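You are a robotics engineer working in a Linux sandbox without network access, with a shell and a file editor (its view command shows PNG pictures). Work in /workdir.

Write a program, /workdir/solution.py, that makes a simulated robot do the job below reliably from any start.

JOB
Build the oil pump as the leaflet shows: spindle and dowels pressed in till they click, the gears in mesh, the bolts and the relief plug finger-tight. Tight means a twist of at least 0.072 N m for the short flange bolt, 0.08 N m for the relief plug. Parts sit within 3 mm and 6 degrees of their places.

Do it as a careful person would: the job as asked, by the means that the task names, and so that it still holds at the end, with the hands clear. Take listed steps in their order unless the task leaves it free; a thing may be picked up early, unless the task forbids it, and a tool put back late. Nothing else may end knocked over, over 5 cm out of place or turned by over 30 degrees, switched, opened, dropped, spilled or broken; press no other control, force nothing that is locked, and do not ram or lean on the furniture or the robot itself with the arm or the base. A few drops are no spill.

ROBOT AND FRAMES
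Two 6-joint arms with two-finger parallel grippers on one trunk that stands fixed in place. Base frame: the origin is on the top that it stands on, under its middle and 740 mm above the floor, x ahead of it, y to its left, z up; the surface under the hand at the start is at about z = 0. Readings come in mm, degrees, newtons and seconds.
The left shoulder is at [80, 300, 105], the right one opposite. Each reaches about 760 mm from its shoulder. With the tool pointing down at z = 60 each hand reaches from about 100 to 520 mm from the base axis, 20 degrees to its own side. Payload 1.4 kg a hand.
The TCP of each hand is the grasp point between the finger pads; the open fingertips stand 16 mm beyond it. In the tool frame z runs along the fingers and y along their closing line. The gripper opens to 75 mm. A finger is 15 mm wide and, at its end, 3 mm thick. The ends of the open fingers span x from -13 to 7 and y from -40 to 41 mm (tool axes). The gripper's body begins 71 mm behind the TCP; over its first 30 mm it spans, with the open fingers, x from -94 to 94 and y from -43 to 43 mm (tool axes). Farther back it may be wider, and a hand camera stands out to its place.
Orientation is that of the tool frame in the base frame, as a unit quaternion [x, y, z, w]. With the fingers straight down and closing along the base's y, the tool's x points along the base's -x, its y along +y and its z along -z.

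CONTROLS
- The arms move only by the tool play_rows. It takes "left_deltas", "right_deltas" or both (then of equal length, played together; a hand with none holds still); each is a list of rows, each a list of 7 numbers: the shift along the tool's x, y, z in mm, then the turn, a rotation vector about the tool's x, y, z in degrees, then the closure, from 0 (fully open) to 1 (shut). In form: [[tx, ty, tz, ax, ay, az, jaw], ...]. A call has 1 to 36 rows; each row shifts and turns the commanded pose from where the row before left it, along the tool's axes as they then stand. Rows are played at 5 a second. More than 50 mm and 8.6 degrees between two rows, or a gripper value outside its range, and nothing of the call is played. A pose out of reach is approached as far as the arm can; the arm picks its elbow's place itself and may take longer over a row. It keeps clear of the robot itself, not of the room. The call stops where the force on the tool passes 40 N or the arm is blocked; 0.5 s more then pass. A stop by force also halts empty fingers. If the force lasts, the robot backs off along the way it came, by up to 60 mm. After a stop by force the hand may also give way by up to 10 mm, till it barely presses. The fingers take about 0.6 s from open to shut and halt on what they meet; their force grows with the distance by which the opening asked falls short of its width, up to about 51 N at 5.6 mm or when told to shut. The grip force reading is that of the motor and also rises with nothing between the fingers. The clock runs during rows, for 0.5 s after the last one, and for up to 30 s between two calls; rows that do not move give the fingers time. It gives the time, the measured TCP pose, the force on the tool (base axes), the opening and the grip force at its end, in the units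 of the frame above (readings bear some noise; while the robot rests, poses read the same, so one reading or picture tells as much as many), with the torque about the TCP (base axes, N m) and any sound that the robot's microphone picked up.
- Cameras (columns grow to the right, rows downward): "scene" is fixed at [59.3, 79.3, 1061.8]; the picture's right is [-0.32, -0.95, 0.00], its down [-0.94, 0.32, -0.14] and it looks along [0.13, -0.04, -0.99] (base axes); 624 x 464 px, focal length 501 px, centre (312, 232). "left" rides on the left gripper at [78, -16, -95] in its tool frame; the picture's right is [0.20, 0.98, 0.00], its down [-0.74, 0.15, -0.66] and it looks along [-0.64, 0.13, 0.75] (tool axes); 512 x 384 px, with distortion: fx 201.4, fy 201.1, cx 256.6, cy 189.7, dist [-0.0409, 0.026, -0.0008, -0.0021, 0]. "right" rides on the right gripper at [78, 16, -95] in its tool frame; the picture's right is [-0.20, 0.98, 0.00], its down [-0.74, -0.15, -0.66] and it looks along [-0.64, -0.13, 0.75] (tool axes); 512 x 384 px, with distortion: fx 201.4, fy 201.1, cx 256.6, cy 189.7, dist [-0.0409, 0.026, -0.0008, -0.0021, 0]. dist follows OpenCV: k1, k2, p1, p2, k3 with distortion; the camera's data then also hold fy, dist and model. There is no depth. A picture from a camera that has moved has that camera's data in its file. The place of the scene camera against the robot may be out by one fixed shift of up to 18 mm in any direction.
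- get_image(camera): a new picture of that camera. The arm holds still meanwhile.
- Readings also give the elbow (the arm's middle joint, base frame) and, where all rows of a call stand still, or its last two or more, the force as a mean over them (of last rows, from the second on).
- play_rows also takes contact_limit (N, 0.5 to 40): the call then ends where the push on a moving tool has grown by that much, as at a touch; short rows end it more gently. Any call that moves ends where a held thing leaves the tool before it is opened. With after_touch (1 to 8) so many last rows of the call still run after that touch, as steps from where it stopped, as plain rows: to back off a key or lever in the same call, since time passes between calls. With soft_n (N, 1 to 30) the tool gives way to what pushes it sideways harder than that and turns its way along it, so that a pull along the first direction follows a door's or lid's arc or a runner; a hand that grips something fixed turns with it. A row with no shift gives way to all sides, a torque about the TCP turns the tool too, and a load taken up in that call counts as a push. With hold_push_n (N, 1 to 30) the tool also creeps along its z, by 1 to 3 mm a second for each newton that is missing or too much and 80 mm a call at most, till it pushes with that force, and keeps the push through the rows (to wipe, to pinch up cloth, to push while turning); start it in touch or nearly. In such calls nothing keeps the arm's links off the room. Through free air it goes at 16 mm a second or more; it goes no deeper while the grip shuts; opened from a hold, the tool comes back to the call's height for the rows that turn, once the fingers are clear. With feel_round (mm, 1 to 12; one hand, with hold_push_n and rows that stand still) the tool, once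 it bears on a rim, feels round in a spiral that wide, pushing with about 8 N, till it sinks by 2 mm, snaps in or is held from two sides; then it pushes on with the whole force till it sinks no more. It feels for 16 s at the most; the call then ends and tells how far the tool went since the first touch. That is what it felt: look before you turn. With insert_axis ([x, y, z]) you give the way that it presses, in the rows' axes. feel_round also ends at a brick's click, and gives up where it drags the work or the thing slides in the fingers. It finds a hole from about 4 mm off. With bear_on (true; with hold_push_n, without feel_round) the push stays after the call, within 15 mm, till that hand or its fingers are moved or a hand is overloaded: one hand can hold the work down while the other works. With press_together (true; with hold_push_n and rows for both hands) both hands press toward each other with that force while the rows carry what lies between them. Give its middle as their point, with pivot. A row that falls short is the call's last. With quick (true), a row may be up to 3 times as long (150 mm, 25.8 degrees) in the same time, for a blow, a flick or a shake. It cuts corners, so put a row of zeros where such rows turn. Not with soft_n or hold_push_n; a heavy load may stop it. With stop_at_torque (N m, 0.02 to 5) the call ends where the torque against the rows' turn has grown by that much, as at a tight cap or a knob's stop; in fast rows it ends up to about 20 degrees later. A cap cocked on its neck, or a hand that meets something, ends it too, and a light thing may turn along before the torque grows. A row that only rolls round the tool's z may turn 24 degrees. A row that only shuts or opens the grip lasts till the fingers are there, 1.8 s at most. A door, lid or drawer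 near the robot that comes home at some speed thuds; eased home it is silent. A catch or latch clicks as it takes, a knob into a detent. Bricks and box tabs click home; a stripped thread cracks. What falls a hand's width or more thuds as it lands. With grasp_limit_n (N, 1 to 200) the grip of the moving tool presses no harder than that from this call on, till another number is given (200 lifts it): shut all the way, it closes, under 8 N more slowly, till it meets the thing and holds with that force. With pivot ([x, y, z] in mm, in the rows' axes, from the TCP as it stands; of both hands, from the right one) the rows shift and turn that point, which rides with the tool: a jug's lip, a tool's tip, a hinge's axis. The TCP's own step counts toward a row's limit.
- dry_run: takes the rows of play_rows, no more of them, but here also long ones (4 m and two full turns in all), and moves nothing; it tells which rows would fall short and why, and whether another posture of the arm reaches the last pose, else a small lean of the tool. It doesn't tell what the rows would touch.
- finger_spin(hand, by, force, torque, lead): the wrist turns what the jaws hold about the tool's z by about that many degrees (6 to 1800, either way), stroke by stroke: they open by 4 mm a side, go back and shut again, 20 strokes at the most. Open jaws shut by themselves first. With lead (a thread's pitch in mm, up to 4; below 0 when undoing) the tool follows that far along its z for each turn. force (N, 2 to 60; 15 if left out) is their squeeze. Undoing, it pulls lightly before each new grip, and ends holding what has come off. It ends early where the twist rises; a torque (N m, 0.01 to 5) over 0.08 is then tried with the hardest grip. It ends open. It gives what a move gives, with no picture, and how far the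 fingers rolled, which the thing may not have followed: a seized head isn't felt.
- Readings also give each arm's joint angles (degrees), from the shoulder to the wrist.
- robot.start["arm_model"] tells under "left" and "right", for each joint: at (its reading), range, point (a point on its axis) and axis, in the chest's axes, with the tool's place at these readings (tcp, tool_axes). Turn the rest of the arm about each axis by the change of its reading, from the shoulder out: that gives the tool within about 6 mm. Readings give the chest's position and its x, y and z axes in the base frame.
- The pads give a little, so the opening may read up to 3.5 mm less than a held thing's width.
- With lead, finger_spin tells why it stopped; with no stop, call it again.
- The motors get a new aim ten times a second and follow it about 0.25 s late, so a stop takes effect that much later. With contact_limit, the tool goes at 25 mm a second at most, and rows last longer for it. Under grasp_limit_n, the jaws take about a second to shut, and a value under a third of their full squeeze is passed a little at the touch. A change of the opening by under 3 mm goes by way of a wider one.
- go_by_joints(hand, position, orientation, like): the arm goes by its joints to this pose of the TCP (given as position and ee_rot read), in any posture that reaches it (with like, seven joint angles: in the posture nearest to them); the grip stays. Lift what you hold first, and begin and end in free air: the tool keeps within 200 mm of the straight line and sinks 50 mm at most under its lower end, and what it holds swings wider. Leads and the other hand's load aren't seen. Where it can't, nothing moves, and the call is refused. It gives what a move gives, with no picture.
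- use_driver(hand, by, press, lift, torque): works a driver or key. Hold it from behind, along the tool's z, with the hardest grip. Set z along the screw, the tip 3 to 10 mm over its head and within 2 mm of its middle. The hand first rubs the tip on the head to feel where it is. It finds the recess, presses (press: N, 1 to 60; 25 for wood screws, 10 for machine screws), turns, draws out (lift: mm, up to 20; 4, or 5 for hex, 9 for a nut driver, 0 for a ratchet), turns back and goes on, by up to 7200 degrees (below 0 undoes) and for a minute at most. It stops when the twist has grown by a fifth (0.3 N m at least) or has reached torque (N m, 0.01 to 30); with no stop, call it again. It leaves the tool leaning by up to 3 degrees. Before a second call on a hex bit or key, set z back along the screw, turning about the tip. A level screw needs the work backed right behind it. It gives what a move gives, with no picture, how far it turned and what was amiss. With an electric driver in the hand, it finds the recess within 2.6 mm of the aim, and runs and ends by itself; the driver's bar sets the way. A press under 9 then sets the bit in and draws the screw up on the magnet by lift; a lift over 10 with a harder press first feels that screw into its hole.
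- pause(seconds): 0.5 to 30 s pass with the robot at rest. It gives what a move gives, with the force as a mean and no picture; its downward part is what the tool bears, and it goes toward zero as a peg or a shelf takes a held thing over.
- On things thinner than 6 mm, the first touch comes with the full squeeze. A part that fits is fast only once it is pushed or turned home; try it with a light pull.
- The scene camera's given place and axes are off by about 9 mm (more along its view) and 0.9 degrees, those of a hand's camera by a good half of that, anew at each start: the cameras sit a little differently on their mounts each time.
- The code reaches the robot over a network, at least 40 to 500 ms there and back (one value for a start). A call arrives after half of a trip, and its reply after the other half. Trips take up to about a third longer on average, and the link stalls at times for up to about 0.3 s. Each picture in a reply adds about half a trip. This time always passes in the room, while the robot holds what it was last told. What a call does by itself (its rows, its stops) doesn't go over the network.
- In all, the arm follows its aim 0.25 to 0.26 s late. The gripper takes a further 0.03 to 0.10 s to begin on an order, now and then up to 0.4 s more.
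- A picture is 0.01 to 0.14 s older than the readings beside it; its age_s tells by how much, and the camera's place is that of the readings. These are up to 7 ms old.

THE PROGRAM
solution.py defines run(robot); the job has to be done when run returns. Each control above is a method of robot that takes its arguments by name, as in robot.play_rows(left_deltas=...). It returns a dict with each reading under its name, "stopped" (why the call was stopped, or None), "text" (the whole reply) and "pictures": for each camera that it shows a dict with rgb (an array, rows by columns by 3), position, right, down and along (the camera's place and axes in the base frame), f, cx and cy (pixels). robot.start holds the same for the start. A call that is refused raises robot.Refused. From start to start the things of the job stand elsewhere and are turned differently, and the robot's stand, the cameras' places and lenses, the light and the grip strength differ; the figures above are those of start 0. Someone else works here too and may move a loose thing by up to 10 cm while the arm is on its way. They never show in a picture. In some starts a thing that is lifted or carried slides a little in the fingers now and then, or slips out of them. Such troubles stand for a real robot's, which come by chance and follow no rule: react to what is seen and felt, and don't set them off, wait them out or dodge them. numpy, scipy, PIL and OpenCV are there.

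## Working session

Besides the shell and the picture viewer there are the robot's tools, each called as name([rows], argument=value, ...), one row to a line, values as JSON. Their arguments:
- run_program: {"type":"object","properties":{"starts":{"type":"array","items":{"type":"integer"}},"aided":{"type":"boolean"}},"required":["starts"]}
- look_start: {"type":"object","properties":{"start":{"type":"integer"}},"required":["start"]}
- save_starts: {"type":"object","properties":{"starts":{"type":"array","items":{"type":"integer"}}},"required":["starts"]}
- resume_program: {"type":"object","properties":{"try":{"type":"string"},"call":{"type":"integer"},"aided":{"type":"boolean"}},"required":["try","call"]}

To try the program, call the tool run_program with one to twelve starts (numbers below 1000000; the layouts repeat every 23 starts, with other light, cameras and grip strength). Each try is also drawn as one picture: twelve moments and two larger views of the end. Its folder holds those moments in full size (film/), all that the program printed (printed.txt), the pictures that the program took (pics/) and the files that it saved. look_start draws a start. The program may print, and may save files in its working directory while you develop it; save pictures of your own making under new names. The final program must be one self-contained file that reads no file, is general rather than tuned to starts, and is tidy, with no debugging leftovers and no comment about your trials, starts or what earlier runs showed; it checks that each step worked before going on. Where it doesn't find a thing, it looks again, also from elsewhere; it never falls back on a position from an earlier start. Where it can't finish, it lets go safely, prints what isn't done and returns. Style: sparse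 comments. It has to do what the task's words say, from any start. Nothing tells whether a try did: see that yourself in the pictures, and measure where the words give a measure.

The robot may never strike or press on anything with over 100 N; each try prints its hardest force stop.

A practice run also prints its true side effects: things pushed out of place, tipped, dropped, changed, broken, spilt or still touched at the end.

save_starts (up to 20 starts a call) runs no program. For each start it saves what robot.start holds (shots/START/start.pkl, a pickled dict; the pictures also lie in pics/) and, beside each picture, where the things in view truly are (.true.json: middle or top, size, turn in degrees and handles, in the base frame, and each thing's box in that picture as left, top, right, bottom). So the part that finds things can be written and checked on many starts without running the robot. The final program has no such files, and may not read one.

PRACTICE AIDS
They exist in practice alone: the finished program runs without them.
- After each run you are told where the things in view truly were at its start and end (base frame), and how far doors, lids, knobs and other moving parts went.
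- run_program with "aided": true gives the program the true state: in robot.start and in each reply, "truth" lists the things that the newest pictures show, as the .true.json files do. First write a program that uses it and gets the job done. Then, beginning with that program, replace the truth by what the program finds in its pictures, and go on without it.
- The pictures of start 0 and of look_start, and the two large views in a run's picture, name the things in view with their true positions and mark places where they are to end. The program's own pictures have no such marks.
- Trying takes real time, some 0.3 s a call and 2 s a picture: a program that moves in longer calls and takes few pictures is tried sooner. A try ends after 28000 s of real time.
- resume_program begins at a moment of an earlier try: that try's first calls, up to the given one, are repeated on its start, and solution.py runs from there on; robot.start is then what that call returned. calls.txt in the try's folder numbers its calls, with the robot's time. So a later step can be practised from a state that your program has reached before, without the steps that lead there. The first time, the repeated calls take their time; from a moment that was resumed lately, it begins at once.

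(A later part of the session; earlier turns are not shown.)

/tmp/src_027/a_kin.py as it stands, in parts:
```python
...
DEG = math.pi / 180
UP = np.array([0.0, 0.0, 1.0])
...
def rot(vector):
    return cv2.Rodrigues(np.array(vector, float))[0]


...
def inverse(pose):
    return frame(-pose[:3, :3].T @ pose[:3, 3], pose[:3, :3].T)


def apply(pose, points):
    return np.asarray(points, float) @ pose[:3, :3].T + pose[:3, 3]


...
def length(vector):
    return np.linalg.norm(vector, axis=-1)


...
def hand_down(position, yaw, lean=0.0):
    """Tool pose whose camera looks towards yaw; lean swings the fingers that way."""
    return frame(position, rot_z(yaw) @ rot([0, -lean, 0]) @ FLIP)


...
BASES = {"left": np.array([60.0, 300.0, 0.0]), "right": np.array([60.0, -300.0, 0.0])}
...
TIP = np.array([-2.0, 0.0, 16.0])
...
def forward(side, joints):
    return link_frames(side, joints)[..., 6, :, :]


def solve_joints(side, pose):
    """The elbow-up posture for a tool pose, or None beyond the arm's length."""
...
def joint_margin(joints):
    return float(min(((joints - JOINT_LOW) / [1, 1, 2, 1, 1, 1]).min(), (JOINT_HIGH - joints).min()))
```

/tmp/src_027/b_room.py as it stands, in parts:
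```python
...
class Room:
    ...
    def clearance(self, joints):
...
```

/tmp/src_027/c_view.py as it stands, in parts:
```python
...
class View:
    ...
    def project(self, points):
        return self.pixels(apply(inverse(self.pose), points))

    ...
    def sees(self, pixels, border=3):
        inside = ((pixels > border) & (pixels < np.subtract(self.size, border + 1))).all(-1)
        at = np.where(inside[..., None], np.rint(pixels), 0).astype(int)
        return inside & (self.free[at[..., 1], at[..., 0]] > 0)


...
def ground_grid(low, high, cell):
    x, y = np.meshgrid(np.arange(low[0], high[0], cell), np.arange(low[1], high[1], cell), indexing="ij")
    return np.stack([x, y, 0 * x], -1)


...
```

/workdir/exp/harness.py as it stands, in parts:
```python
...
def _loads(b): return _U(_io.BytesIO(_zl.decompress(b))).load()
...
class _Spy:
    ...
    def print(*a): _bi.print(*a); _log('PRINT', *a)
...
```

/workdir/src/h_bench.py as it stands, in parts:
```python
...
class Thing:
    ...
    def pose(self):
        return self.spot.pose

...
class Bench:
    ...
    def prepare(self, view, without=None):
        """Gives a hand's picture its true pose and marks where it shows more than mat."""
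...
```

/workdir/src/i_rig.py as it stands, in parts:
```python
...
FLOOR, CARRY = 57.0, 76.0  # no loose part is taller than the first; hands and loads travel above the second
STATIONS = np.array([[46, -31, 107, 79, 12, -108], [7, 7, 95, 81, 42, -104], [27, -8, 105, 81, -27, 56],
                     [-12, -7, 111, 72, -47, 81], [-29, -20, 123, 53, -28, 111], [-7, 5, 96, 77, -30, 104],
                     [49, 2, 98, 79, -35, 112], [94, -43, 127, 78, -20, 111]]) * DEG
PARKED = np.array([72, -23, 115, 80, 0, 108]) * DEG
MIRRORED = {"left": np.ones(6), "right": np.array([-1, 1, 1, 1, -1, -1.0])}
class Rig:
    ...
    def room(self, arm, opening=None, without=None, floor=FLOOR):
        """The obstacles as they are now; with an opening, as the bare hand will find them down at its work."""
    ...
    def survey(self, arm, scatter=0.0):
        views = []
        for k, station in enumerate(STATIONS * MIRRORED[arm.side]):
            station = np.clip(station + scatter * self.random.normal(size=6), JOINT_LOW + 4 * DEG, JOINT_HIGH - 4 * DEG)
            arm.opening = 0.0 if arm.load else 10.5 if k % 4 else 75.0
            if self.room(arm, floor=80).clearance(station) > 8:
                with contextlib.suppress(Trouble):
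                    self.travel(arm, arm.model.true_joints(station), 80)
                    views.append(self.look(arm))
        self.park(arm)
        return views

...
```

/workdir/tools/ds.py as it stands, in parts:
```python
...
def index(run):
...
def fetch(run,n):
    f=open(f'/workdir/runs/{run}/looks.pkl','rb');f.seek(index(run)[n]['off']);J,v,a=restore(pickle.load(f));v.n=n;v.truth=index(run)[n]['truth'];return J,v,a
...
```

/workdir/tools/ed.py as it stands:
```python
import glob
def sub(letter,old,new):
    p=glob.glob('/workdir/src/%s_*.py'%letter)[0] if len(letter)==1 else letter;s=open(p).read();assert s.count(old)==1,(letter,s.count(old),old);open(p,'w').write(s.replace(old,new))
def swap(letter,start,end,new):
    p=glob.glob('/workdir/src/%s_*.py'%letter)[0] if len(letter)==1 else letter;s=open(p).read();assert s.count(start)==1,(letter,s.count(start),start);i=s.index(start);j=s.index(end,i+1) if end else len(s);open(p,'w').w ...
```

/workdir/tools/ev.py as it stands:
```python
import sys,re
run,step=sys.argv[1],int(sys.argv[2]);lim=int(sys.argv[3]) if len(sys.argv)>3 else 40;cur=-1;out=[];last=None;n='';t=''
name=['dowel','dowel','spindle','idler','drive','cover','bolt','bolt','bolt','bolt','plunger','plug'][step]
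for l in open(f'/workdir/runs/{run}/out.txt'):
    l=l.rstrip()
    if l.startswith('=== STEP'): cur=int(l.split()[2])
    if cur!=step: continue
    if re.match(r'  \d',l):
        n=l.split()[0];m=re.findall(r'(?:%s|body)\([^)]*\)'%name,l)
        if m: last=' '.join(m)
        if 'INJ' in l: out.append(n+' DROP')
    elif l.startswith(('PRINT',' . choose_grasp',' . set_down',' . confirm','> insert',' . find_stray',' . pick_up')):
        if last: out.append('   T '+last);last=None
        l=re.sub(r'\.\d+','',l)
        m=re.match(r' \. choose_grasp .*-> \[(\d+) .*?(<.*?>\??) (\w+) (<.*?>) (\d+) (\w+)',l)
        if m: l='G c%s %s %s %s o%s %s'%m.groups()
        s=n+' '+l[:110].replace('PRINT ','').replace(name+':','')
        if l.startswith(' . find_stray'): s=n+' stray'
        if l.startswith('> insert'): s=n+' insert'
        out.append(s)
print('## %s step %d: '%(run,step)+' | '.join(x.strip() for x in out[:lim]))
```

View /workdir/v/a.png

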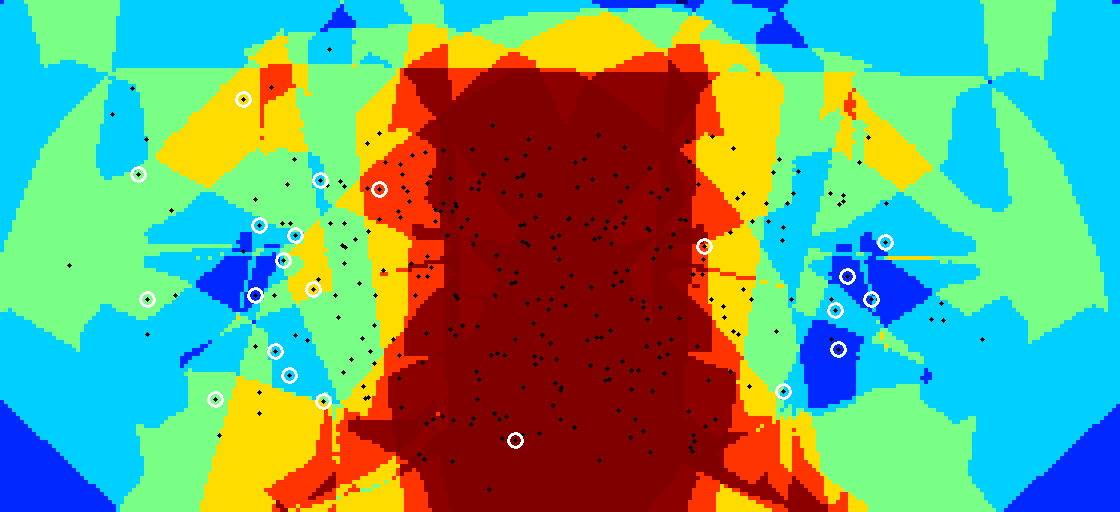

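```bash
cd /workdir/tools; export OMP_NUM_THREADS=1; cat > q.py <<'E'
exec(open('/workdir/tools/ds.py').read())
run='027_start59';ns=[n for n in index(run) if n<50]
st=glob.glob(f'/workdir/runs/{run}/state_0_*')[0];J=_loads(open(st,'rb').read());B=J.bench
vs=[fetch(run,n)[1] for n in ns]
for v in vs: B.prepare(v)
P=ground_grid((40,0),(560,660),12)+15*UP
W=(length((P-BASES['left'])[...,:2])<540)*(P[...,1]<600)*(0.4+(P[...,1]<480))*~((P[...,0]<105)&(abs(P[...,1]-300)<110))
def cover(v): 
    l=apply(inverse(v.pose),P);return v.sees(v.project(P),8)&(l[...,2]>0.62*length(l))&(length(l)<470)
for v in vs: v.free=cv2.erode(v.free,np.ones((15,15)))
C=sum(cover(v).astype(int) for v in vs)
J0,_,arm=fetch(run,3);room=J0.rig.room(arm,floor=80);v=vs[1];rng=np.random.default_rng(0);cand=[]
for k in range(12000):
    T=hand_down((rng.uniform(140,370),rng.uniform(100,520),rng.uniform(175,250)),rng.uniform(0,6.3),rng.uniform(-40,40)*DEG)
    T[:3,:3]=rot(rng.normal(size=3)*12*DEG)@T[:3,:3]
    q=solve_joints('left',T)
    if q is None or joint_margin(q)<6*DEG or room.clearance(q)<10.3: continue
    v.pose=T@B.models['left'].mount
    if v.pose[2,2]>-.88: continue
    cand.append((q,cover(v),T,v.pose))
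print(len(cand))
f=lambda C:(W*0.45**C).sum()
print(f(C));ch=[]
for it in range(9):
    if len(ch)==2: ch.pop(0)
    base=C+sum(c[1].astype(int) for c in ch);c=min(cand,key=lambda c:f(base+c[1]));ch.append(c)
    if it>6: print((c[0]/DEG).round(),apply(c[2],TIP).round(),c[3][:3,3].round(),c[3][:3,2].round(2),room.clearance(c[0]),f(base+c[1]),np.bincount((base+c[1])[W>1])[:5])
print(np.bincount(C[W>1])[:5])
E
python3 q.py
```

```text
134
340.976152459375
[-46. -14. 107.  82.  46. -88.] [326. 254. 234.] [288. 262. 367.] [ 0.23 -0.11 -0.97] 11.567838105500115 116.66644830632812 [  0   0  18 356 548]
[ -36.   -6.   94.   79.   30. -107.] [374. 227. 233.] [364. 258. 368.] [ 0.02 -0.26 -0.97] 12.055176772806817 116.66644830632812 [  0   0  18 356 548]
[  5 208 354 409 205]
```

```bash
cd /workdir/tools; export OMP_NUM_THREADS=1; python3 - <<'E'
s=open('q.py').read()
i=s.index('for k in range(12000)');j=s.index('print(len(cand))')
s=s[:i]+'''Q=rng.uniform([-60,-45,80,45,-60,-112],[100,15,135,82,60,112],(60000,6)).round()*DEG;TT=forward('left',Q);CC=TT@B.models['left'].mount
ok=(TT[:,2,3]>175)&(CC[:,2,3]<360)&(TT[:,0,3]<365)&(CC[:,0,3]<385)&(TT[:,0,3]>140)&(CC[:,0,3]>90)&(CC[:,2,2]<-.88)&(TT[:,1,3]<520)&(CC[:,1,3]<530)
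for q,T,c in zip(Q[ok],TT[ok],CC[ok]):
    if room.clearance(q)>10.3: v.pose=c;cand.append((q,cover(v),T,c))
'''+s[j:]
open('q.py','w').write(s)
E
python3 q.py
```

```text
561
340.976152459375
[-54. -21. 119.  81.  45. -91.] [294. 248. 204.] [266. 252. 340.] [ 0.14 -0.07 -0.99] 10.754529723362324 111.268265135625 [  0   0  33 325 531]
[ 81. -12. 113.  73. -46.  76.] [253. 497. 204.] [230. 485. 341.] [ 0.1   0.11 -0.99] 11.583931988974186 111.268265135625 [  0   0  33 325 531]
[  5 208 354 409 205]
```

```bash
cd /workdir/tools; export OMP_NUM_THREADS=1; cat > /tmp/e1.py <<'E'
exec(open('/workdir/tools/ed.py').read())
swap('i','STATIONS = np','PARKED =','''STATIONS = np.array([[46, -31, 107, 79, 12, -108], [7, 7, 95, 81, 42, -104], [-54, -21, 119, 81, 45, -91],
                     [27, -8, 105, 81, -27, 56], [-12, -7, 111, 72, -47, 81], [-29, -20, 123, 53, -28, 111],
                     [-7, 5, 96, 77, -30, 104], [49, 2, 98, 79, -35, 112], [81, -12, 113, 73, -46, 76]]) * DEG
''')
sub('i','10.5 if k % 4 else','10.5 if k % 5 else')
E
python3 /tmp/e1.py; T=25 ./par t5.py "[36,39,42,23]" 2>&1 | tail -8 | cut -c1-200; cd ..; tools/mkh "PATIENCE=600"
```

```text
36 L13 s9 s9 dowL0 =8; dowL0 =8; spiL0 =9; idlL0 =1; driL0 =-1; covL0 =0; c31 c30 bolL0 =30/180; c30 c29 bolL0 FAILED TIME insist fit fetch seating cheapest seatings_for column [] sim 346 cpu 25
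42 L19 s8 s9 c13 dowL0 =11; dowL0 =8; spiR0 =9; idlR0 =2; driR0 =1; covR0 =0; FAILED TIME insist fit plan_body_shift awkwardness cheapest <genexpr> seating [] sim 241 cpu 25
39 L16 s9 s9 dowL0 =8; dowL0 =8; c23 c19 spiL0 =10; idlL0 =1; driL0 =-1; c122 c119 covR0 >(209,-160) c15 c14 covL0 =2; c32 c32 bolL0 =32/180; c29 c29 bolL0 =29/180; c29 c29 bolL0 FAILED TIME insist fi
23 L0 s9 s9 dowL0 =8; dowL0 =8; spiL0 =9; idlL0 =-1; driL0 =-1; covR0 =2; c33 c33 bolR0 =33/180; c33 FAILED TIME insist fit fetch g pick_up approach g [] sim 349 cpu 25
```

run_program(starts=[71,72,73,75,76,77,78,79,80,82,83,85], aided=true)

```text
start 71: the program ran to its end; ended at 1127 s after 583 calls; force stops 0; side effects: none; picture: runs/028_start71/film.png
truly, at the start (base frame, mm): oil pump body middle [376.0, 202.0, 25.0], turned 118.0 degrees; idler gear middle [409.0, 340.0, 10.0], turned -85.0 degrees; drive gear middle [185.0, 232.0, 28.0], turned 51.0 degrees; pump cover middle [396.0, 26.0, 8.0], turned -143.0 degrees; relief plunger middle [377.0, 485.0, 9.0], turned -81.0 degrees; idler spindle middle [243.0, 277.0, 20.0], turned 155.0 degrees; dowel middle [529.0, 534.0, 12.0], turned 77.0 degrees; dowel middle [149.0, 376.0, 12.0], turned 105.0 degrees; short flange bolt middle [420.0, -69.0, 18.0], turned 63.0 degrees; short flange bolt middle [116.0, -94.0, 18.0], turned 102.0 degrees; short flange bolt middle [360.0, 347.0, 18.0], turned 128.0 degrees; short flange bolt middle [228.0, 137.0, 18.0], turned 180.0 degrees; relief plug middle [355.0, -69.0, 18.0], turned 92.0 degrees; leaflet middle [605.0, 238.0, 133.0], turned -87.0 degrees; pump parts holder middle [270.0, 480.0, 7.0], turned -90.0 degrees; short bolt holder middle [265.0, 10.0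, 11.0], turned -90.0 degrees
truly, at the end (base frame, mm): oil pump body middle [378.0, 199.0, 25.0], turned 114.0 degrees; drive gear middle [379.0, 196.0, 32.0], turned -155.0 degrees; pump cover middle [386.0, 181.0, 42.0], turned 114.0 degrees; relief plunger middle [354.0, 252.0, 17.0], turned -63.0 degrees; dowel middle [368.0, 222.0, 35.0], turned -109.0 degrees; short flange bolt middle [420.0, 154.0, 42.0], turned -180.0 degrees; short flange bolt middle [388.0, 225.0, 42.0], turned -114.0 degrees; short flange bolt middle [352.0, 209.0, 42.0], turned -140.0 degrees; relief plug middle [354.0, 252.0, 45.0], turned 96.0 degrees; pump parts holder middle [270.0, 480.0, 7.0], turned -90.0 degrees; small crankshaft middle [320.0, -820.0, 42.0], turned -90.0 degrees; shell holder middle [190.0, -860.0, 12.0], turned -90.0 degrees; crankshaft holder middle [320.0, -830.0, 19.0], turned -90.0 degrees
The pump is built.

start 72: the program ran to its end; ended at 965 s after 516 calls; force stops 0; side effects: none; picture: runs/028_start72/film.png
truly, at the start (base frame, mm): oil pump body middle [333.0, 272.0, 25.0], turned -96.0 degrees; idler gear middle [308.0, 613.0, 10.0], turned 39.0 degrees; drive gear middle [157.0, 245.0, 28.0], turned 124.0 degrees; pump cover middle [388.0, -76.0, 8.0], turned -52.0 degrees; relief plunger middle [170.0, 338.0, 9.0], turned 178.0 degrees; idler spindle middle [270.0, 357.0, 20.0], turned -79.0 degrees; dowel middle [141.0, 431.0, 12.0], turned -168.0 degrees; dowel middle [422.0, 527.0, 12.0], turned 110.0 degrees; short flange bolt middle [346.0, 140.0, 18.0], turned 30.0 degrees; short flange bolt middle [106.0, -18.0, 18.0], turned -101.0 degrees; short flange bolt middle [214.0, 315.0, 18.0], turned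 14.0 degrees; short flange bolt middle [63.0, 134.0, 18.0], turned -9.0 degrees; relief plug middle [97.0, 47.0, 18.0], turned -164.0 degrees; pump parts holder middle [270.0, 480.0, 7.0], turned -90.0 degrees; leaflet middle [619.0, 146.0, 133.0], turned -95.0 degrees; short bolt holder middle [265.0, 10.0, 11.0], turned -90.0 degrees
truly, at the end (base frame, mm): oil pump body middle [333.0, 270.0, 25.0], turned -99.0 degrees; pump cover middle [336.0, 289.0, 42.0], turned -99.0 degrees; relief plunger middle [324.0, 212.0, 17.0], turned 83.0 degrees; short flange bolt middle [322.0, 331.0, 42.0], turned -174.0 degrees; short flange bolt middle [310.0, 254.0, 42.0], turned 54.0 degrees; short flange bolt middle [350.0, 248.0, 42.0], turned 14.0 degrees; short flange bolt middle [361.0, 325.0, 42.0], turned 127.0 degrees; relief plug middle [324.0, 212.0, 45.0], turned -99.0 degrees; pump parts holder middle [270.0, 480.0, 7.0], turned -90.0 degrees; small crankshaft middle [320.0, -820.0, 42.0], turned -90.0 degrees; shell holder middle [190.0, -860.0, 12.0], turned -90.0 degrees; crankshaft holder middle [320.0, -830.0, 19.0], turned -90.0 degrees
The pump is built.

start 73: the program ran to its end; ended at 1147 s after 523 calls; force stops 0; side effects: none; picture: runs/028_start73/film.png
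truly, at the start (base frame, mm): oil pump body middle [297.0, -167.0, 25.0], turned -96.0 degrees; idler gear middle [164.0, -57.0, 10.0], turned 153.0 degrees; drive gear middle [417.0, 137.0, 28.0], turned -143.0 degrees; pump cover middle [396.0, -354.0, 8.0], turned 94.0 degrees; relief plunger middle [193.0, -125.0, 9.0], turned -46.0 degrees; idler spindle middle [227.0, -63.0, 20.0], turned 130.0 degrees; short flange bolt middle [469.0, -191.0, 18.0], turned 162.0 degrees; short flange bolt middle [456.0, -81.0, 18.0], turned 95.0 degrees; short flange bolt middle [363.0, -241.0, 18.0], turned -93.0 degrees; short flange bolt middle [281.0, -40.0, 18.0], turned 13.0 degrees; relief plug middle [468.0, -386.0, 18.0], turned 73.0 degrees; short bolt holder middle [265.0, -390.0, 11.0], turned -90.0 degrees; leaflet middle [620.0, -155.0, 133.0], turned -90.0 degrees; pump parts holder middle [270.0, 80.0, 7.0], turned -90.0 degrees; red bench bin middle [690.0, 330.0, 38.0], turned -88.0 degrees
truly, at the end (base frame, mm): oil pump body middle [294.0, -167.0, 25.0], turned -99.0 degrees; idler gear middle [300.0, -132.0, 24.0], turned 150.0 degrees; drive gear middle [295.0, -164.0, 32.0], turned -66.0 degrees; pump cover middle [298.0, -148.0, 42.0], turned -99.0 degrees; idler spindle middle [300.0, -132.0, 23.0], turned 47.0 degrees; dowel middle [290.0, -192.0, 35.0], turned 49.0 degrees; dowel middle [305.0, -104.0, 35.0], turned 160.0 degrees; short flange bolt middle [284.0, -107.0, 42.0], turned 155.0 degrees; short flange bolt middle [311.0, -190.0, 42.0], turned 86.0 degrees; short flange bolt middle [324.0, -113.0, 42.0], turned -118.0 degrees; short flange bolt middle [272.0, -184.0, 42.0], turned 36.0 degrees; relief plug middle [285.0, -225.0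, 45.0], turned -78.0 degrees; short bolt holder middle [265.0, -390.0, 11.0], turned -90.0 degrees; pump parts holder middle [270.0, 80.0, 7.0], turned -90.0 degrees
The pump is built.

start 75: the program ran to its end; ended at 1081 s after 547 calls; force stops 0; side effects: none; picture: runs/028_start75/film.png
truly, at the start (base frame, mm): oil pump body middle [153.0, -89.0, 25.0], turned -110.0 degrees; idler gear middle [375.0, 134.0, 10.0], turned -93.0 degrees; drive gear middle [290.0, 302.0, 28.0], turned -161.0 degrees; pump cover middle [398.0, -292.0, 8.0], turned 103.0 degrees; relief plunger middle [419.0, 47.0, 9.0], turned -142.0 degrees; idler spindle middle [346.0, 1.0, 20.0], turned 173.0 degrees; dowel middle [400.0, 190.0, 12.0], turned -99.0 degrees; short flange bolt middle [366.0, -41.0, 18.0], turned 179.0 degrees; short flange bolt middle [338.0, 47.0, 18.0], turned -48.0 degrees; short flange bolt middle [328.0, -121.0, 18.0], turned 96.0 degrees; short flange bolt middle [332.0, -181.0, 18.0], turned -168.0 degrees; relief plug middle [157.0, -237.0, 18.0], turned -12.0 degrees; short bolt holder middle [265.0, -290.0, 11.0], turned -90.0 degrees; pump parts holder middle [270.0, 180.0, 7.0], turned -90.0 degrees; leaflet middle [587.0, -99.0, 133.0], turned -90.0 degrees; red bench bin middle [690.0, 430.0, 38.0], turned -88.0 degrees
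truly, at the end (base frame, mm): oil pump body middle [152.0, -87.0, 25.0], turned -114.0 degrees; drive gear middle [154.0, -83.0, 32.0], turned 38.0 degrees; pump cover middle [160.0, -69.0, 42.0], turned -114.0 degrees; relief plunger middle [128.0, -140.0, 17.0], turned -100.0 degrees; dowel middle [142.0, -110.0, 35.0], turned -41.0 degrees; dowel middle [179.0, -29.0, 35.0], turned 52.0 degrees; short flange bolt middle [163.0, -113.0, 42.0], turned -121.0 degrees; short flange bolt middle [195.0, -42.0, 42.0], turned 109.0 degrees; short flange bolt middle [158.0, -25.0, 42.0], turned 161.0 degrees; short flange bolt middle [126.0, -96.0, 42.0], turned -113.0 degrees; relief plug middle [128.0, -140.0, 45.0], turned 85.0 degrees; short bolt holder middle [265.0, -290.0, 11.0], turned -90.0 degrees; pump parts holder middle [270.0, 180.0, 7.0], turned -90.0 degrees
The pump is built.

start 76: the program ran to its end; ended at 1134 s after 597 calls; force stops 0; side effects: none; picture: runs/028_start76/film.png
truly, at the start (base frame, mm): oil pump body middle [361.0, -79.0, 25.0], turned 25.0 degrees; idler gear middle [368.0, 30.0, 10.0], turned 110.0 degrees; drive gear middle [214.0, -35.0, 28.0], turned 107.0 degrees; pump cover middle [437.0, -374.0, 8.0], turned -155.0 degrees; relief plunger middle [210.0, -125.0, 9.0], turned 59.0 degrees; idler spindle middle [256.0, -104.0, 20.0], turned -134.0 degrees; dowel middle [412.0, 101.0, 12.0], turned -52.0 degrees; dowel middle [173.0, -131.0, 12.0], turned 119.0 degrees; short flange bolt middle [454.0, -217.0, 18.0], turned -179.0 degrees; short flange bolt middle [88.0, -168.0, 18.0], turned 172.0 degrees; short flange bolt middle [260.0, -477.0, 18.0], turned 137.0 degrees; short flange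 bolt middle [243.0, -206.0, 18.0], turned 168.0 degrees; relief plug middle [392.0, -222.0, 18.0], turned 29.0 degrees; short bolt holder middle [265.0, -340.0, 11.0], turned -90.0 degrees; pump parts holder middle [270.0, 130.0, 7.0], turned -90.0 degrees; leaflet middle [604.0, -57.0, 133.0], turned -97.0 degrees
truly, at the end (base frame, mm): oil pump body middle [348.0, -85.0, 25.0], turned 25.0 degrees; drive gear middle [344.0, -86.0, 32.0], turned 124.0 degrees; pump cover middle [330.0, -93.0, 42.0], turned 25.0 degrees; relief plunger middle [401.0, -60.0, 17.0], turned -48.0 degrees; dowel middle [371.0, -75.0, 35.0], turned -82.0 degrees; dowel middle [290.0, -112.0, 35.0], turned 97.0 degrees; short flange bolt middle [286.0, -92.0, 42.0], turned 51.0 degrees; short flange bolt middle [374.0, -95.0, 42.0], turned -148.0 degrees; short flange bolt middle [357.0, -59.0, 42.0], turned -178.0 degrees; short flange bolt middle [303.0, -128.0, 42.0], turned -81.0 degrees; relief plug middle [401.0, -61.0, 45.0], turned 19.0 degrees; short bolt holder middle [265.0, -340.0, 11.0], turned -90.0 degrees; pump parts holder middle [270.0, 130.0, 7.0], turned -90.0 degrees
cover: it slipped from the fingers
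The pump is built.

start 77: the program ran to its end; ended at 1051 s after 553 calls; force stops 0; side effects: none; picture: runs/028_start77/film.png
truly, at the start (base frame, mm): oil pump body middle [263.0, -104.0, 25.0], turned 127.0 degrees; idler gear middle [411.0, 166.0, 10.0], turned 111.0 degrees; drive gear middle [341.0, 255.0, 28.0], turned 106.0 degrees; pump cover middle [339.0, -278.0, 8.0], turned 150.0 degrees; relief plunger middle [367.0, -12.0, 9.0], turned 6.0 degrees; idler spindle middle [152.0, -1.0, 20.0], turned 107.0 degrees; dowel middle [200.0, 237.0, 12.0], turned 99.0 degrees; dowel middle [287.0, 55.0, 12.0], turned -172.0 degrees; short flange bolt middle [337.0, -407.0, 18.0], turned 119.0 degrees; short flange bolt middle [176.0, -213.0, 18.0], turned -83.0 degrees; short flange bolt middle [222.0, -223.0, 18.0], turned -52.0 degrees; short flange bolt middle [294.0, -360.0, 18.0], turned 149.0 degrees; relief plug middle [116.0, -194.0, 18.0], turned -130.0 degrees; short bolt holder middle [215.0, -340.0, 11.0], turned -90.0 degrees; leaflet middle [578.0, -117.0, 133.0], turned -77.0 degrees; pump parts holder middle [220.0, 130.0, 7.0], turned -90.0 degrees
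truly, at the end (base frame, mm): oil pump body middle [263.0, -101.0, 25.0], turned 125.0 degrees; idler gear middle [284.0, -130.0, 24.0], turned 55.0 degrees; drive gear middle [265.0, -104.0, 32.0], turned 34.0 degrees; pump cover middle [274.0, -117.0, 42.0], turned 125.0 degrees; idler spindle middle [283.0, -131.0, 23.0], turned -116.0 degrees; dowel middle [249.0, -81.0, 35.0], turned -93.0 degrees; dowel middle [300.0, -154.0, 35.0], turned 32.0 degrees; short flange bolt middle [268.0, -74.0, 42.0], turned 168.0 degrees; short flange bolt middle [313.0, -138.0, 42.0], turned 52.0 degrees; short flange bolt middle [235.0, -97.0, 42.0], turned -23.0 degrees; short flange bolt middle [280.0, -161.0, 42.0], turned -140.0 degrees; relief plug middle [229.0, -54.0, 45.0], turned 18.0 degrees; short bolt holder middle [215.0, -340.0, 11.0], turned -90.0 degrees; pump parts holder middle [220.0, 130.0, 7.0], turned -90.0 degrees
The pump is built.

start 78: the program ran to its end; ended at 1232 s after 641 calls; force stops 0; side effects: none; picture: runs/028_start78/film.png
truly, at the start (base frame, mm): oil pump body middle [233.0, 122.0, 25.0], turned 0.0 degrees; idler gear middle [366.0, 226.0, 10.0], turned 46.0 degrees; drive gear middle [111.0, 167.0, 28.0], turned 0.0 degrees; pump cover middle [365.0, -11.0, 8.0], turned 86.0 degrees; relief plunger middle [437.0, 218.0, 9.0], turned 126.0 degrees; idler spindle middle [123.0, 375.0, 20.0], turned -154.0 degrees; dowel middle [376.0, 149.0, 12.0], turned -98.0 degrees; dowel middle [195.0, 200.0, 12.0], turned -103.0 degrees; short flange bolt middle [192.0, 23.0, 18.0], turned 26.0 degrees; short flange bolt middle [164.0, -186.0, 18.0], turned 118.0 degrees; short flange bolt middle [419.0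, 162.0, 18.0], turned -102.0 degrees; short flange bolt middle [74.0, -113.0, 18.0], turned -81.0 degrees; relief plug middle [446.0, 43.0, 18.0], turned -78.0 degrees; pump parts holder middle [270.0, 380.0, 7.0], turned -90.0 degrees; short bolt holder middle [265.0, -90.0, 11.0], turned -90.0 degrees; leaflet middle [625.0, 85.0, 133.0], turned -80.0 degrees
truly, at the end (base frame, mm): oil pump body middle [235.0, 120.0, 25.0], turned -2.0 degrees; drive gear middle [231.0, 120.0, 32.0], turned 158.0 degrees; pump cover middle [216.0, 120.0, 42.0], turned -2.0 degrees; relief plunger middle [294.0, 117.0, 17.0], turned -166.0 degrees; dowel middle [260.0, 119.0, 35.0], turned 27.0 degrees; dowel middle [171.0, 122.0, 35.0], turned -103.0 degrees; short flange bolt middle [176.0, 102.0, 42.0], turned -179.0 degrees; short flange bolt middle [254.0, 99.0, 42.0], turned 133.0 degrees; short flange bolt middle [255.0, 139.0, 42.0], turned -138.0 degrees; short flange bolt middle [177.0, 142.0, 42.0], turned -65.0 degrees; relief plug middle [294.0, 117.0, 45.0], turned -123.0 degrees; pump parts holder middle [270.0, 380.0, 7.0], turned -90.0 degrees; short bolt holder middle [265.0, -90.0, 11.0], turned -90.0 degrees
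The pump is built.

start 79: the program ran to its end; ended at 1192 s after 640 calls; force stops 0; side effects: none; picture: runs/028_start79/film.png
truly, at the start (base frame, mm): oil pump body middle [281.0, -3.0, 25.0], turned -149.0 degrees; idler gear middle [115.0, 158.0, 10.0], turned -5.0 degrees; drive gear middle [446.0, 184.0, 28.0], turned 78.0 degrees; pump cover middle [440.0, -274.0, 8.0], turned 1.0 degrees; relief plunger middle [396.0, 24.0, 9.0], turned -112.0 degrees; idler spindle middle [141.0, 103.0, 20.0], turned 162.0 degrees; dowel middle [363.0, 155.0, 12.0], turned -27.0 degrees; dowel middle [440.0, 332.0, 12.0], turned 142.0 degrees; short flange bolt middle [150.0, -116.0, 18.0], turned 32.0 degrees; short flange bolt middle [399.0, -115.0, 18.0], turned 84.0 degrees; short flange bolt middle [107.0, -182.0, 18.0], turned 84.0 degrees; short flange bolt middle [463.0, -159.0, 18.0], turned -78.0 degrees; relief plug middle [64.0, -50.0, 18.0], turned 66.0 degrees; pump parts holder middle [270.0, 280.0, 7.0], turned -90.0 degrees; short bolt holder middle [265.0, -190.0, 11.0], turned -90.0 degrees; leaflet middle [609.0, 87.0, 133.0], turned -95.0 degrees
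truly, at the end (base frame, mm): oil pump body middle [283.0, -3.0, 25.0], turned -151.0 degrees; drive gear middle [286.0, -1.0, 32.0], turned -82.0 degrees; pump cover middle [300.0, 7.0, 42.0], turned -151.0 degrees; relief plunger middle [232.0, -30.0, 17.0], turned 79.0 degrees; dowel middle [339.0, 28.0, 36.0], turned 97.0 degrees; dowel middle [261.0, -15.0, 35.0], turned -25.0 degrees; short flange bolt middle [325.0, 43.0, 42.0], turned -96.0 degrees; short flange bolt middle [275.0, -29.0, 42.0], turned 114.0 degrees; short flange bolt middle [344.0, 8.0, 42.0], turned 116.0 degrees; short flange bolt middle [256.0, 6.0, 42.0], turned 120.0 degrees; relief plug middle [232.0, -31.0, 45.0], turned 131.0 degrees; pump parts holder middle [270.0, 280.0, 7.0], turned -90.0 degrees; short bolt holder middle [265.0, -190.0, 11.0], turned -90.0 degrees
cover: the fingers missed it
The pump is built.

start 80: the program ran to its end; ended at 1291 s after 639 calls; force stops 0; side effects: none; picture: runs/028_start80/film.png
truly, at the start (base frame, mm): oil pump body middle [319.0, 165.0, 25.0], turned -91.0 degrees; idler gear middle [418.0, 53.0, 10.0], turned -131.0 degrees; drive gear middle [95.0, 426.0, 28.0], turned 176.0 degrees; pump cover middle [349.0, -213.0, 8.0], turned -167.0 degrees; relief plunger middle [266.0, 27.0, 9.0], turned -178.0 degrees; idler spindle middle [346.0, 330.0, 20.0], turned 171.0 degrees; dowel middle [233.0, 232.0, 12.0], turned -149.0 degrees; dowel middle [223.0, 167.0, 12.0], turned 107.0 degrees; short flange bolt middle [441.0, -31.0, 18.0], turned 125.0 degrees; short flange bolt middle [343.0, -50.0, 18.0], turned 62.0 degrees; short flange bolt middle [187.0, 172.0, 18.0], turned -44.0 degrees;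 short flange bolt middle [195.0, 69.0, 18.0], turned -152.0 degrees; relief plug middle [190.0, 4.0, 18.0], turned -14.0 degrees; pump parts holder middle [220.0, 330.0, 7.0], turned -90.0 degrees; leaflet middle [580.0, 162.0, 133.0], turned -88.0 degrees; short bolt holder middle [215.0, -140.0, 11.0], turned -90.0 degrees
truly, at the end (base frame, mm): oil pump body middle [323.0, 164.0, 25.0], turned -92.0 degrees; drive gear middle [324.0, 167.0, 32.0], turned 17.0 degrees; pump cover middle [324.0, 183.0, 42.0], turned -92.0 degrees; relief plunger middle [321.0, 105.0, 17.0], turned 36.0 degrees; dowel middle [326.0, 228.0, 35.0], turned 65.0 degrees; dowel middle [322.0, 139.0, 35.0], turned -8.0 degrees; short flange bolt middle [302.0, 145.0, 42.0], turned 171.0 degrees; short flange bolt middle [345.0, 222.0, 42.0], turned 112.0 degrees; short flange bolt middle [342.0, 144.0, 42.0], turned -91.0 degrees; short flange bolt middle [305.0, 223.0, 42.0], turned 41.0 degrees; relief plug middle [321.0, 105.0, 45.0], turned -169.0 degrees; pump parts holder middle [220.0, 330.0, 7.0], turned -90.0 degrees; short bolt holder middle [215.0, -140.0, 11.0], turned -90.0 degrees
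The pump is built.

start 82: the program ran to its end; ended at 1209 s after 588 calls; force stops 0; side effects: none; picture: runs/028_start82/film.png
truly, at the start (base frame, mm): oil pump body middle [115.0, 76.0, 25.0], turned -89.0 degrees; idler gear middle [414.0, 299.0, 10.0], turned 167.0 degrees; pump cover middle [334.0, 108.0, 8.0], turned -73.0 degrees; relief plunger middle [405.0, 196.0, 9.0], turned -49.0 degrees; idler spindle middle [516.0, 396.0, 20.0], turned -19.0 degrees; dowel middle [449.0, 168.0, 12.0], turned 82.0 degrees; dowel middle [350.0, 239.0, 12.0], turned -63.0 degrees; short flange bolt middle [335.0, -64.0, 18.0], turned 24.0 degrees; short flange bolt middle [196.0, 86.0, 18.0], turned -21.0 degrees; short flange bolt middle [220.0, 22.0, 18.0], turned 50.0 degrees; short flange bolt middle [177.0, -98.0, 18.0], turned 57.0 degrees; relief plug middle [354.0, -109.0, 18.0], turned -163.0 degrees; pump parts holder middle [270.0, 380.0, 7.0], turned -90.0 degrees; short bolt holder middle [265.0, -90.0, 11.0], turned -90.0 degrees; leaflet middle [616.0, 54.0, 133.0], turned -100.0 degrees
truly, at the end (base frame, mm): oil pump body middle [138.0, 94.0, 25.0], turned -97.0 degrees; drive gear middle [138.0, 98.0, 32.0], turned 44.0 degrees; pump cover middle [140.0, 113.0, 42.0], turned -97.0 degrees; dowel middle [135.0, 69.0, 35.0], turned -47.0 degrees; dowel middle [145.0, 158.0, 35.0], turned 84.0 degrees; short flange bolt middle [115.0, 77.0, 42.0], turned 84.0 degrees; short flange bolt middle [164.0, 150.0, 42.0], turned -5.0 degrees; short flange bolt middle [155.0, 72.0, 42.0], turned 7.0 degrees; short flange bolt middle [125.0, 155.0, 42.0], turned 171.0 degrees; relief plug middle [131.0, 36.0, 45.0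], turned -84.0 degrees; pump parts holder middle [270.0, 380.0, 7.0], turned -90.0 degrees; short bolt holder middle [265.0, -90.0, 11.0], turned -90.0 degrees
The pump is built.

start 83: the program ran to its end; ended at 1436 s after 679 calls; force stops 0; side effects: none; picture: runs/028_start83/film.png
truly, at the start (base frame, mm): oil pump body middle [232.0, 103.0, 25.0], turned -4.0 degrees; idler gear middle [465.0, 517.0, 10.0], turned -65.0 degrees; drive gear middle [360.0, 337.0, 28.0], turned 73.0 degrees; pump cover middle [471.0, -48.0, 8.0], turned 164.0 degrees; relief plunger middle [167.0, 200.0, 9.0], turned 179.0 degrees; idler spindle middle [355.0, 123.0, 20.0], turned 93.0 degrees; dowel middle [130.0, 198.0, 12.0], turned 37.0 degrees; dowel middle [407.0, 269.0, 12.0], turned 10.0 degrees; short flange bolt middle [403.0, 225.0, 18.0], turned -97.0 degrees; short flange bolt middle [438.0, -162.0, 18.0], turned 179.0 degrees; short flange bolt middle [315.0, 0.0, 18.0], turned 17.0 degrees; short flange bolt middle [365.0, -151.0, 18.0], turned 166.0 degrees; relief plug middle [119.0, 67.0, 18.0], turned -61.0 degrees; leaflet middle [539.0, 242.0, 133.0], turned -93.0 degrees; pump parts holder middle [270.0, 380.0, 7.0], turned -90.0 degrees; short bolt holder middle [265.0, -90.0, 11.0], turned -90.0 degrees
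truly, at the end (base frame, mm): oil pump body middle [236.0, 102.0, 25.0], turned -7.0 degrees; drive gear middle [232.0, 103.0, 32.0], turned 163.0 degrees; pump cover middle [216.0, 105.0, 42.0], turned -7.0 degrees; relief plunger middle [294.0, 95.0, 17.0], turned -137.0 degrees; dowel middle [260.0, 99.0, 35.0], turned 54.0 degrees; dowel middle [172.0, 111.0, 35.0], turned -49.0 degrees; short flange bolt middle [258.0, 120.0, 42.0], turned 65.0 degrees; short flange bolt middle [252.0, 80.0, 42.0], turned 38.0 degrees; short flange bolt middle [175.0, 90.0, 42.0], turned 178.0 degrees; short flange bolt middle [180.0, 130.0, 42.0], turned -55.0 degrees; relief plug middle [294.0, 95.0, 45.0], turned 33.0 degrees; pump parts holder middle [270.0, 380.0, 7.0], turned -90.0 degrees; short bolt holder middle [265.0, -90.0, 11.0], turned -90.0 degrees
spindle: it slipped from the fingers
idler gear: it slipped from the fingers
The pump is built.

start 85: the program ran to its end; ended at 981 s after 527 calls; force stops 0; side effects: none; picture: runs/028_start85/film.png
truly, at the start (base frame, mm): oil pump body middle [294.0, 177.0, 25.0], turned -31.0 degrees; idler gear middle [497.0, 559.0, 10.0], turned -119.0 degrees; drive gear middle [452.0, 146.0, 28.0], turned -76.0 degrees; pump cover middle [297.0, -178.0, 8.0], turned -146.0 degrees; relief plunger middle [422.0, 95.0, 9.0], turned -45.0 degrees; idler spindle middle [578.0, 288.0, 20.0], turned 29.0 degrees; dowel middle [311.0, 269.0, 12.0], turned -10.0 degrees; dowel middle [473.0, 225.0, 12.0], turned 13.0 degrees; short flange bolt middle [422.0, 197.0, 18.0], turned 155.0 degrees; short flange bolt middle [325.0, 395.0, 18.0], turned 112.0 degrees; short flange bolt middle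 [123.0, 82.0, 18.0], turned -116.0 degrees; short flange bolt middle [329.0, 7.0, 18.0], turned 10.0 degrees; relief plug middle [483.0, 84.0, 18.0], turned 93.0 degrees; pump parts holder middle [530.0, 361.0, 7.0], turned -135.0 degrees; leaflet middle [572.0, -15.0, 133.0], turned -134.0 degrees; short bolt holder middle [194.0, 32.0, 11.0], turned -135.0 degrees
truly, at the end (base frame, mm): oil pump body middle [298.0, 176.0, 25.0], turned -33.0 degrees; drive gear middle [295.0, 178.0, 32.0], turned -133.0 degrees; pump cover middle [282.0, 187.0, 42.0], turned -33.0 degrees; relief plunger middle [347.0, 145.0, 17.0], turned -78.0 degrees; dowel middle [244.0, 211.0, 35.0], turned -170.0 degrees; dowel middle [319.0, 163.0, 35.0], turned -106.0 degrees; short flange bolt middle [303.0, 149.0, 42.0], turned 167.0 degrees; short flange bolt middle [260.0, 225.0, 42.0], turned 175.0 degrees; short flange bolt middle [238.0, 191.0, 42.0], turned -28.0 degrees; short flange bolt middle [325.0, 182.0, 42.0], turned 1.0 degrees; relief plug middle [347.0, 144.0, 45.0], turned 71.0 degrees; grey bench bin middle [28.0, -735.0, 38.0], turned -139.0 degrees; pump parts holder middle [530.0, 361.0, 7.0], turned -135.0 degrees
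The pump is built.
```

```bash
cd /workdir/tools; cp -r ../src /workdir/src_028; export OMP_NUM_THREADS=1; grep  "THINGS" ../runs/028_*/out.txt | sed 's/:THINGS.*MISSING/ /' | grep -v '\[\]'; for r in ../runs/028_*; do echo $r $(grep -c "PIC" $r/out.txt) $(grep "^! fit" $r/out.txt | cut -c7- | sort | uniq -c | tr '\n' ';'); done; grep -oh "heard[^']*" ../runs/02[78]_*/out.txt | sed 's/[0-9.]*//g' | sort | uniq -c; python3 ev.py 028_start79 5;  python3 ev.py 028_start76 5; python3 ev.py 028_start83 2;  python3 ev.py 028_start83 3; grep -n "snap" ../runs/028_start79/out.txt | cut -c1-250; grep -o "dowel([^)]*z2[^)]*)" ../runs/028_start79/out.txt | uniq | head -12 | tr '\n' ' '
```

```text
../runs/028_start71/out.txt  ['bolt']
../runs/028_start79/out.txt  ['spindle']
../runs/028_start71 74
../runs/028_start72 58
../runs/028_start73 58
../runs/028_start75 58
../runs/028_start76 67 2 bolt DETOUR the right hand has to come another way; 1 cover DETOUR it has to be taken anew; 1 cover TROUBLE it slipped from the fingers; 1 relief plug DETOUR the pump body has been shifted;
../runs/028_start77 58
../runs/028_start78 64 2 spindle DETOUR it has to be taken anew; 19 spindle DETOUR the left hand has to come another way;
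../runs/028_start79 81 1 cover DETOUR it has to be taken anew; 1 cover TROUBLE the fingers missed it;
../runs/028_start80 61 1 bolt DETOUR it has to be taken anew; 17 drive gear DETOUR the left hand has to come another way;
../runs/028_start82 60 1 bolt DETOUR the pump body has been shifted;
../runs/028_start83 78 2 bolt DETOUR it has to be taken anew; 1 cover DETOUR it has to be taken anew; 1 idler gear TROUBLE it slipped from the fingers; 2 spindle DETOUR it has to be taken anew; 1 spindle TROUBLE it slipped from the fingers;
../runs/028_start85 58 1 cover DETOUR it has to be taken anew;
     72 heard: snap
## 028_start79 step 5: G c104 <446 -272 0 y0 t0> right <444 -272 18 y-179 t0> o75 hold | 266 G c100 <446 -271 0 y1 t0> right <444 -271 18 y-179 t0> o75 hold | T cover(440,-273 z68..84 y1 t1) | 271  . pick_up cover -> right (1s) | T cover(144,80 z0..15 y0 t0) | 282  . set_down right cover -> None (0s) | 282 G c0 <150 80 0 y0 t0> left <152 80 18 y0 t0> o75 hold | 288 G c0 <149 80 0 y0 t0> left <151 80 18 y0 t0> o75 hold | T cover(176,156 z0..15 y-4 t0) | 294  the fingers missed it | 304 G c0 <181 157 0 y-4 t0> left <179 158 18 y176 t0> o75 hold | 307 G c0 <180 156 0 y-3 t0> left <178 156 18 y176 t0> o75 hold | T cover(176,157 z73..89 y-4 t0) | 312  . pick_up cover -> left (0s) | T cover(215,147 z74..91 y-149 t1) | 315 insert | T cover(298,7 z34..49 y-149 t0) | 332  . confirm cover  -> True (0s)
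## 028_start76 step 5: G c100 <434 -373 0 y-155 t0> right <432 -373 18 y-155 t0> o75 hold | 199 G c100 <433 -373 0 y-155 t0> right <431 -374 18 y-155 t0> o75 hold | T cover(436,-375 z70..86 y-155 t1) | 206  . pick_up cover -> right (1s) | T cover(151,-20 z0..15 y-30 t0) | 216  . set_down right cover -> None (0s) | 216 G c4 <149 -18 0 y-30 t0> right <147 -17 18 y150 t0> o75 hold | 219 G c0 <147 -19 0 y-30 t0> right <145 -18 18 y150 t0> o75 hold | T cover(150,-23 z0..15 y-30 t0) | 225  it slipped from the fingers | 234 G c4 <146 -21 0 y-32 t0> right <144 -20 18 y148 t0> o75 hold | 237 G c0 <147 -21 0 y-30 t0> right <145 -20 18 y149 t0> o75 hold | T cover(149,-25 z69..85 y-31 t1) | 242  . pick_up cover -> right (1s) | T cover(326,11 z70..86 y25 t0) | 245 insert | T cover(344,-87 z34..50 y25 t0) | 262  . confirm cover  -> True (0s)
## 028_start83 step 2: 116 G c9 <368 120 0 y4 t0> left <366 120 45 y-176 t0> o32 hold | 119 G c9 <368 120 0 y8 t0> left <366 120 45 y-171 t0> o32 hold | T spindle(333,116 z-2..14 y110 t90) | 125  it slipped from the fingers | 134 G c301 <364 118 6 y-160 t90> left <331 106 18 y-160 t0> o32 hold | 137 G c300 <366 120 6 y-159 t90> left <333 107 18 y-159 t0> o32 hold | T spindle(333,116 z72..88 y110 t90) | 142  . pick_up spindle -> left (2s) | T spindle(139,-79 z0..12 y-60 t90) | 153  . set_down left spindle -> None (0s) | 153 G c146 <132 -91 6 y30 t90> left <169 -69 16 y30 t44> o32 hold | 156 G c144 <134 -93 6 y26 t90> left <171 -74 17 y26 t37> o32 hold | T spindle(181,-61 z75..88 y-63 t90) | 162  . pick_up spindle -> left (2s) | T spindle(357,62 z0..40 y176 t0) | 172  . set_down left spindle -> None (1s) | 172 G c11 <370 59 0 y-90 t0> left <369 57 45 y-120 t0> o32 hold | 175 G c9 <369 57 0 y-78 t0> left <368 56 45 y-123 t0> o32 hold | T spindle(358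,61 z73..113 y176 t1) | 180  . pick_up spindle -> left (1s) | T spindle(254,56 z75..115 y-39 t0) | 183 insert | T spindle(197,104 z3..43 y-39 t0) | 195  . confirm spindle  -> True (0s)
## 028_start83 step 3: 196 G c3 <477 513 0 y-4 t0> left <477 511 28 y-94 t0> o58 hold | 199 G c0 <476 514 0 y-4 t0> left <476 512 28 y-94 t0> o58 hold | T idler(467,514 z0..20 y-63 t0) | 206 idler gear: it slipped from the fingers | 215 G c1 <479 510 0 y-3 t0> left <479 508 28 y-113 t0> o58 hold | 218 G c0 <478 512 0 y-2 t0> left <477 510 28 y-112 t0> o58 hold | T idler(466,514 z70..93 y-63 t5) | 224  . pick_up idler gear -> left (1s) | T idler(182,202 z77..98 y66 t1) | 227 insert | T idler(198,104 z14..34 y66 t0) | 242  . confirm idler gear  -> True (0s)
114:  142 240s L5 tip 342.9 32.1 39.4 y-178 miss 1.5 -5.3 23.5 F -0 -1 8 M0.01 w8.5/51 ## None ['heard: snap'] dowel(336,30 z24..48 y99 t2)
166:  181 306s L4 tip 267.0 -14.2 36.4 y21 miss 10.6 -11.0 32.8 F -1 0 13 M-0.02 w8.5/51 ## None ['heard: snap'] dowel(260,-16 z23..46 y-23 t1)
199:  205 341s L5 tip 317.7 17.2 32.1 y-153 miss 3.3 -7.3 22.9 F 0 0 6 M-0.01 w10.5/51 ## None ['heard: snap'] spindle(311,15 z4..44 y-20 t1)
dowel(336,30 z28..51 y99 t2) dowel(336,30 z24..48 y99 t2) dowel(336,30 z24..48 y99 t1) dowel(260,-16 z29..52 y-23 t1) dowel(260,-16 z27..50 y-23 t1) dowel(260,-16 z23..46 y-23 t1) dowel(336,31 z24..48 y99 t1) dowel(335,31 z24..48 y100 t1) dowel(260,-16 z23..46 y-22 t1) dowel(336,31 z24..48 y100 t1) dowel(260,-16 z23..46 y-23 t0) dowel(260,-15 z23..46 y-23 t0) 
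```

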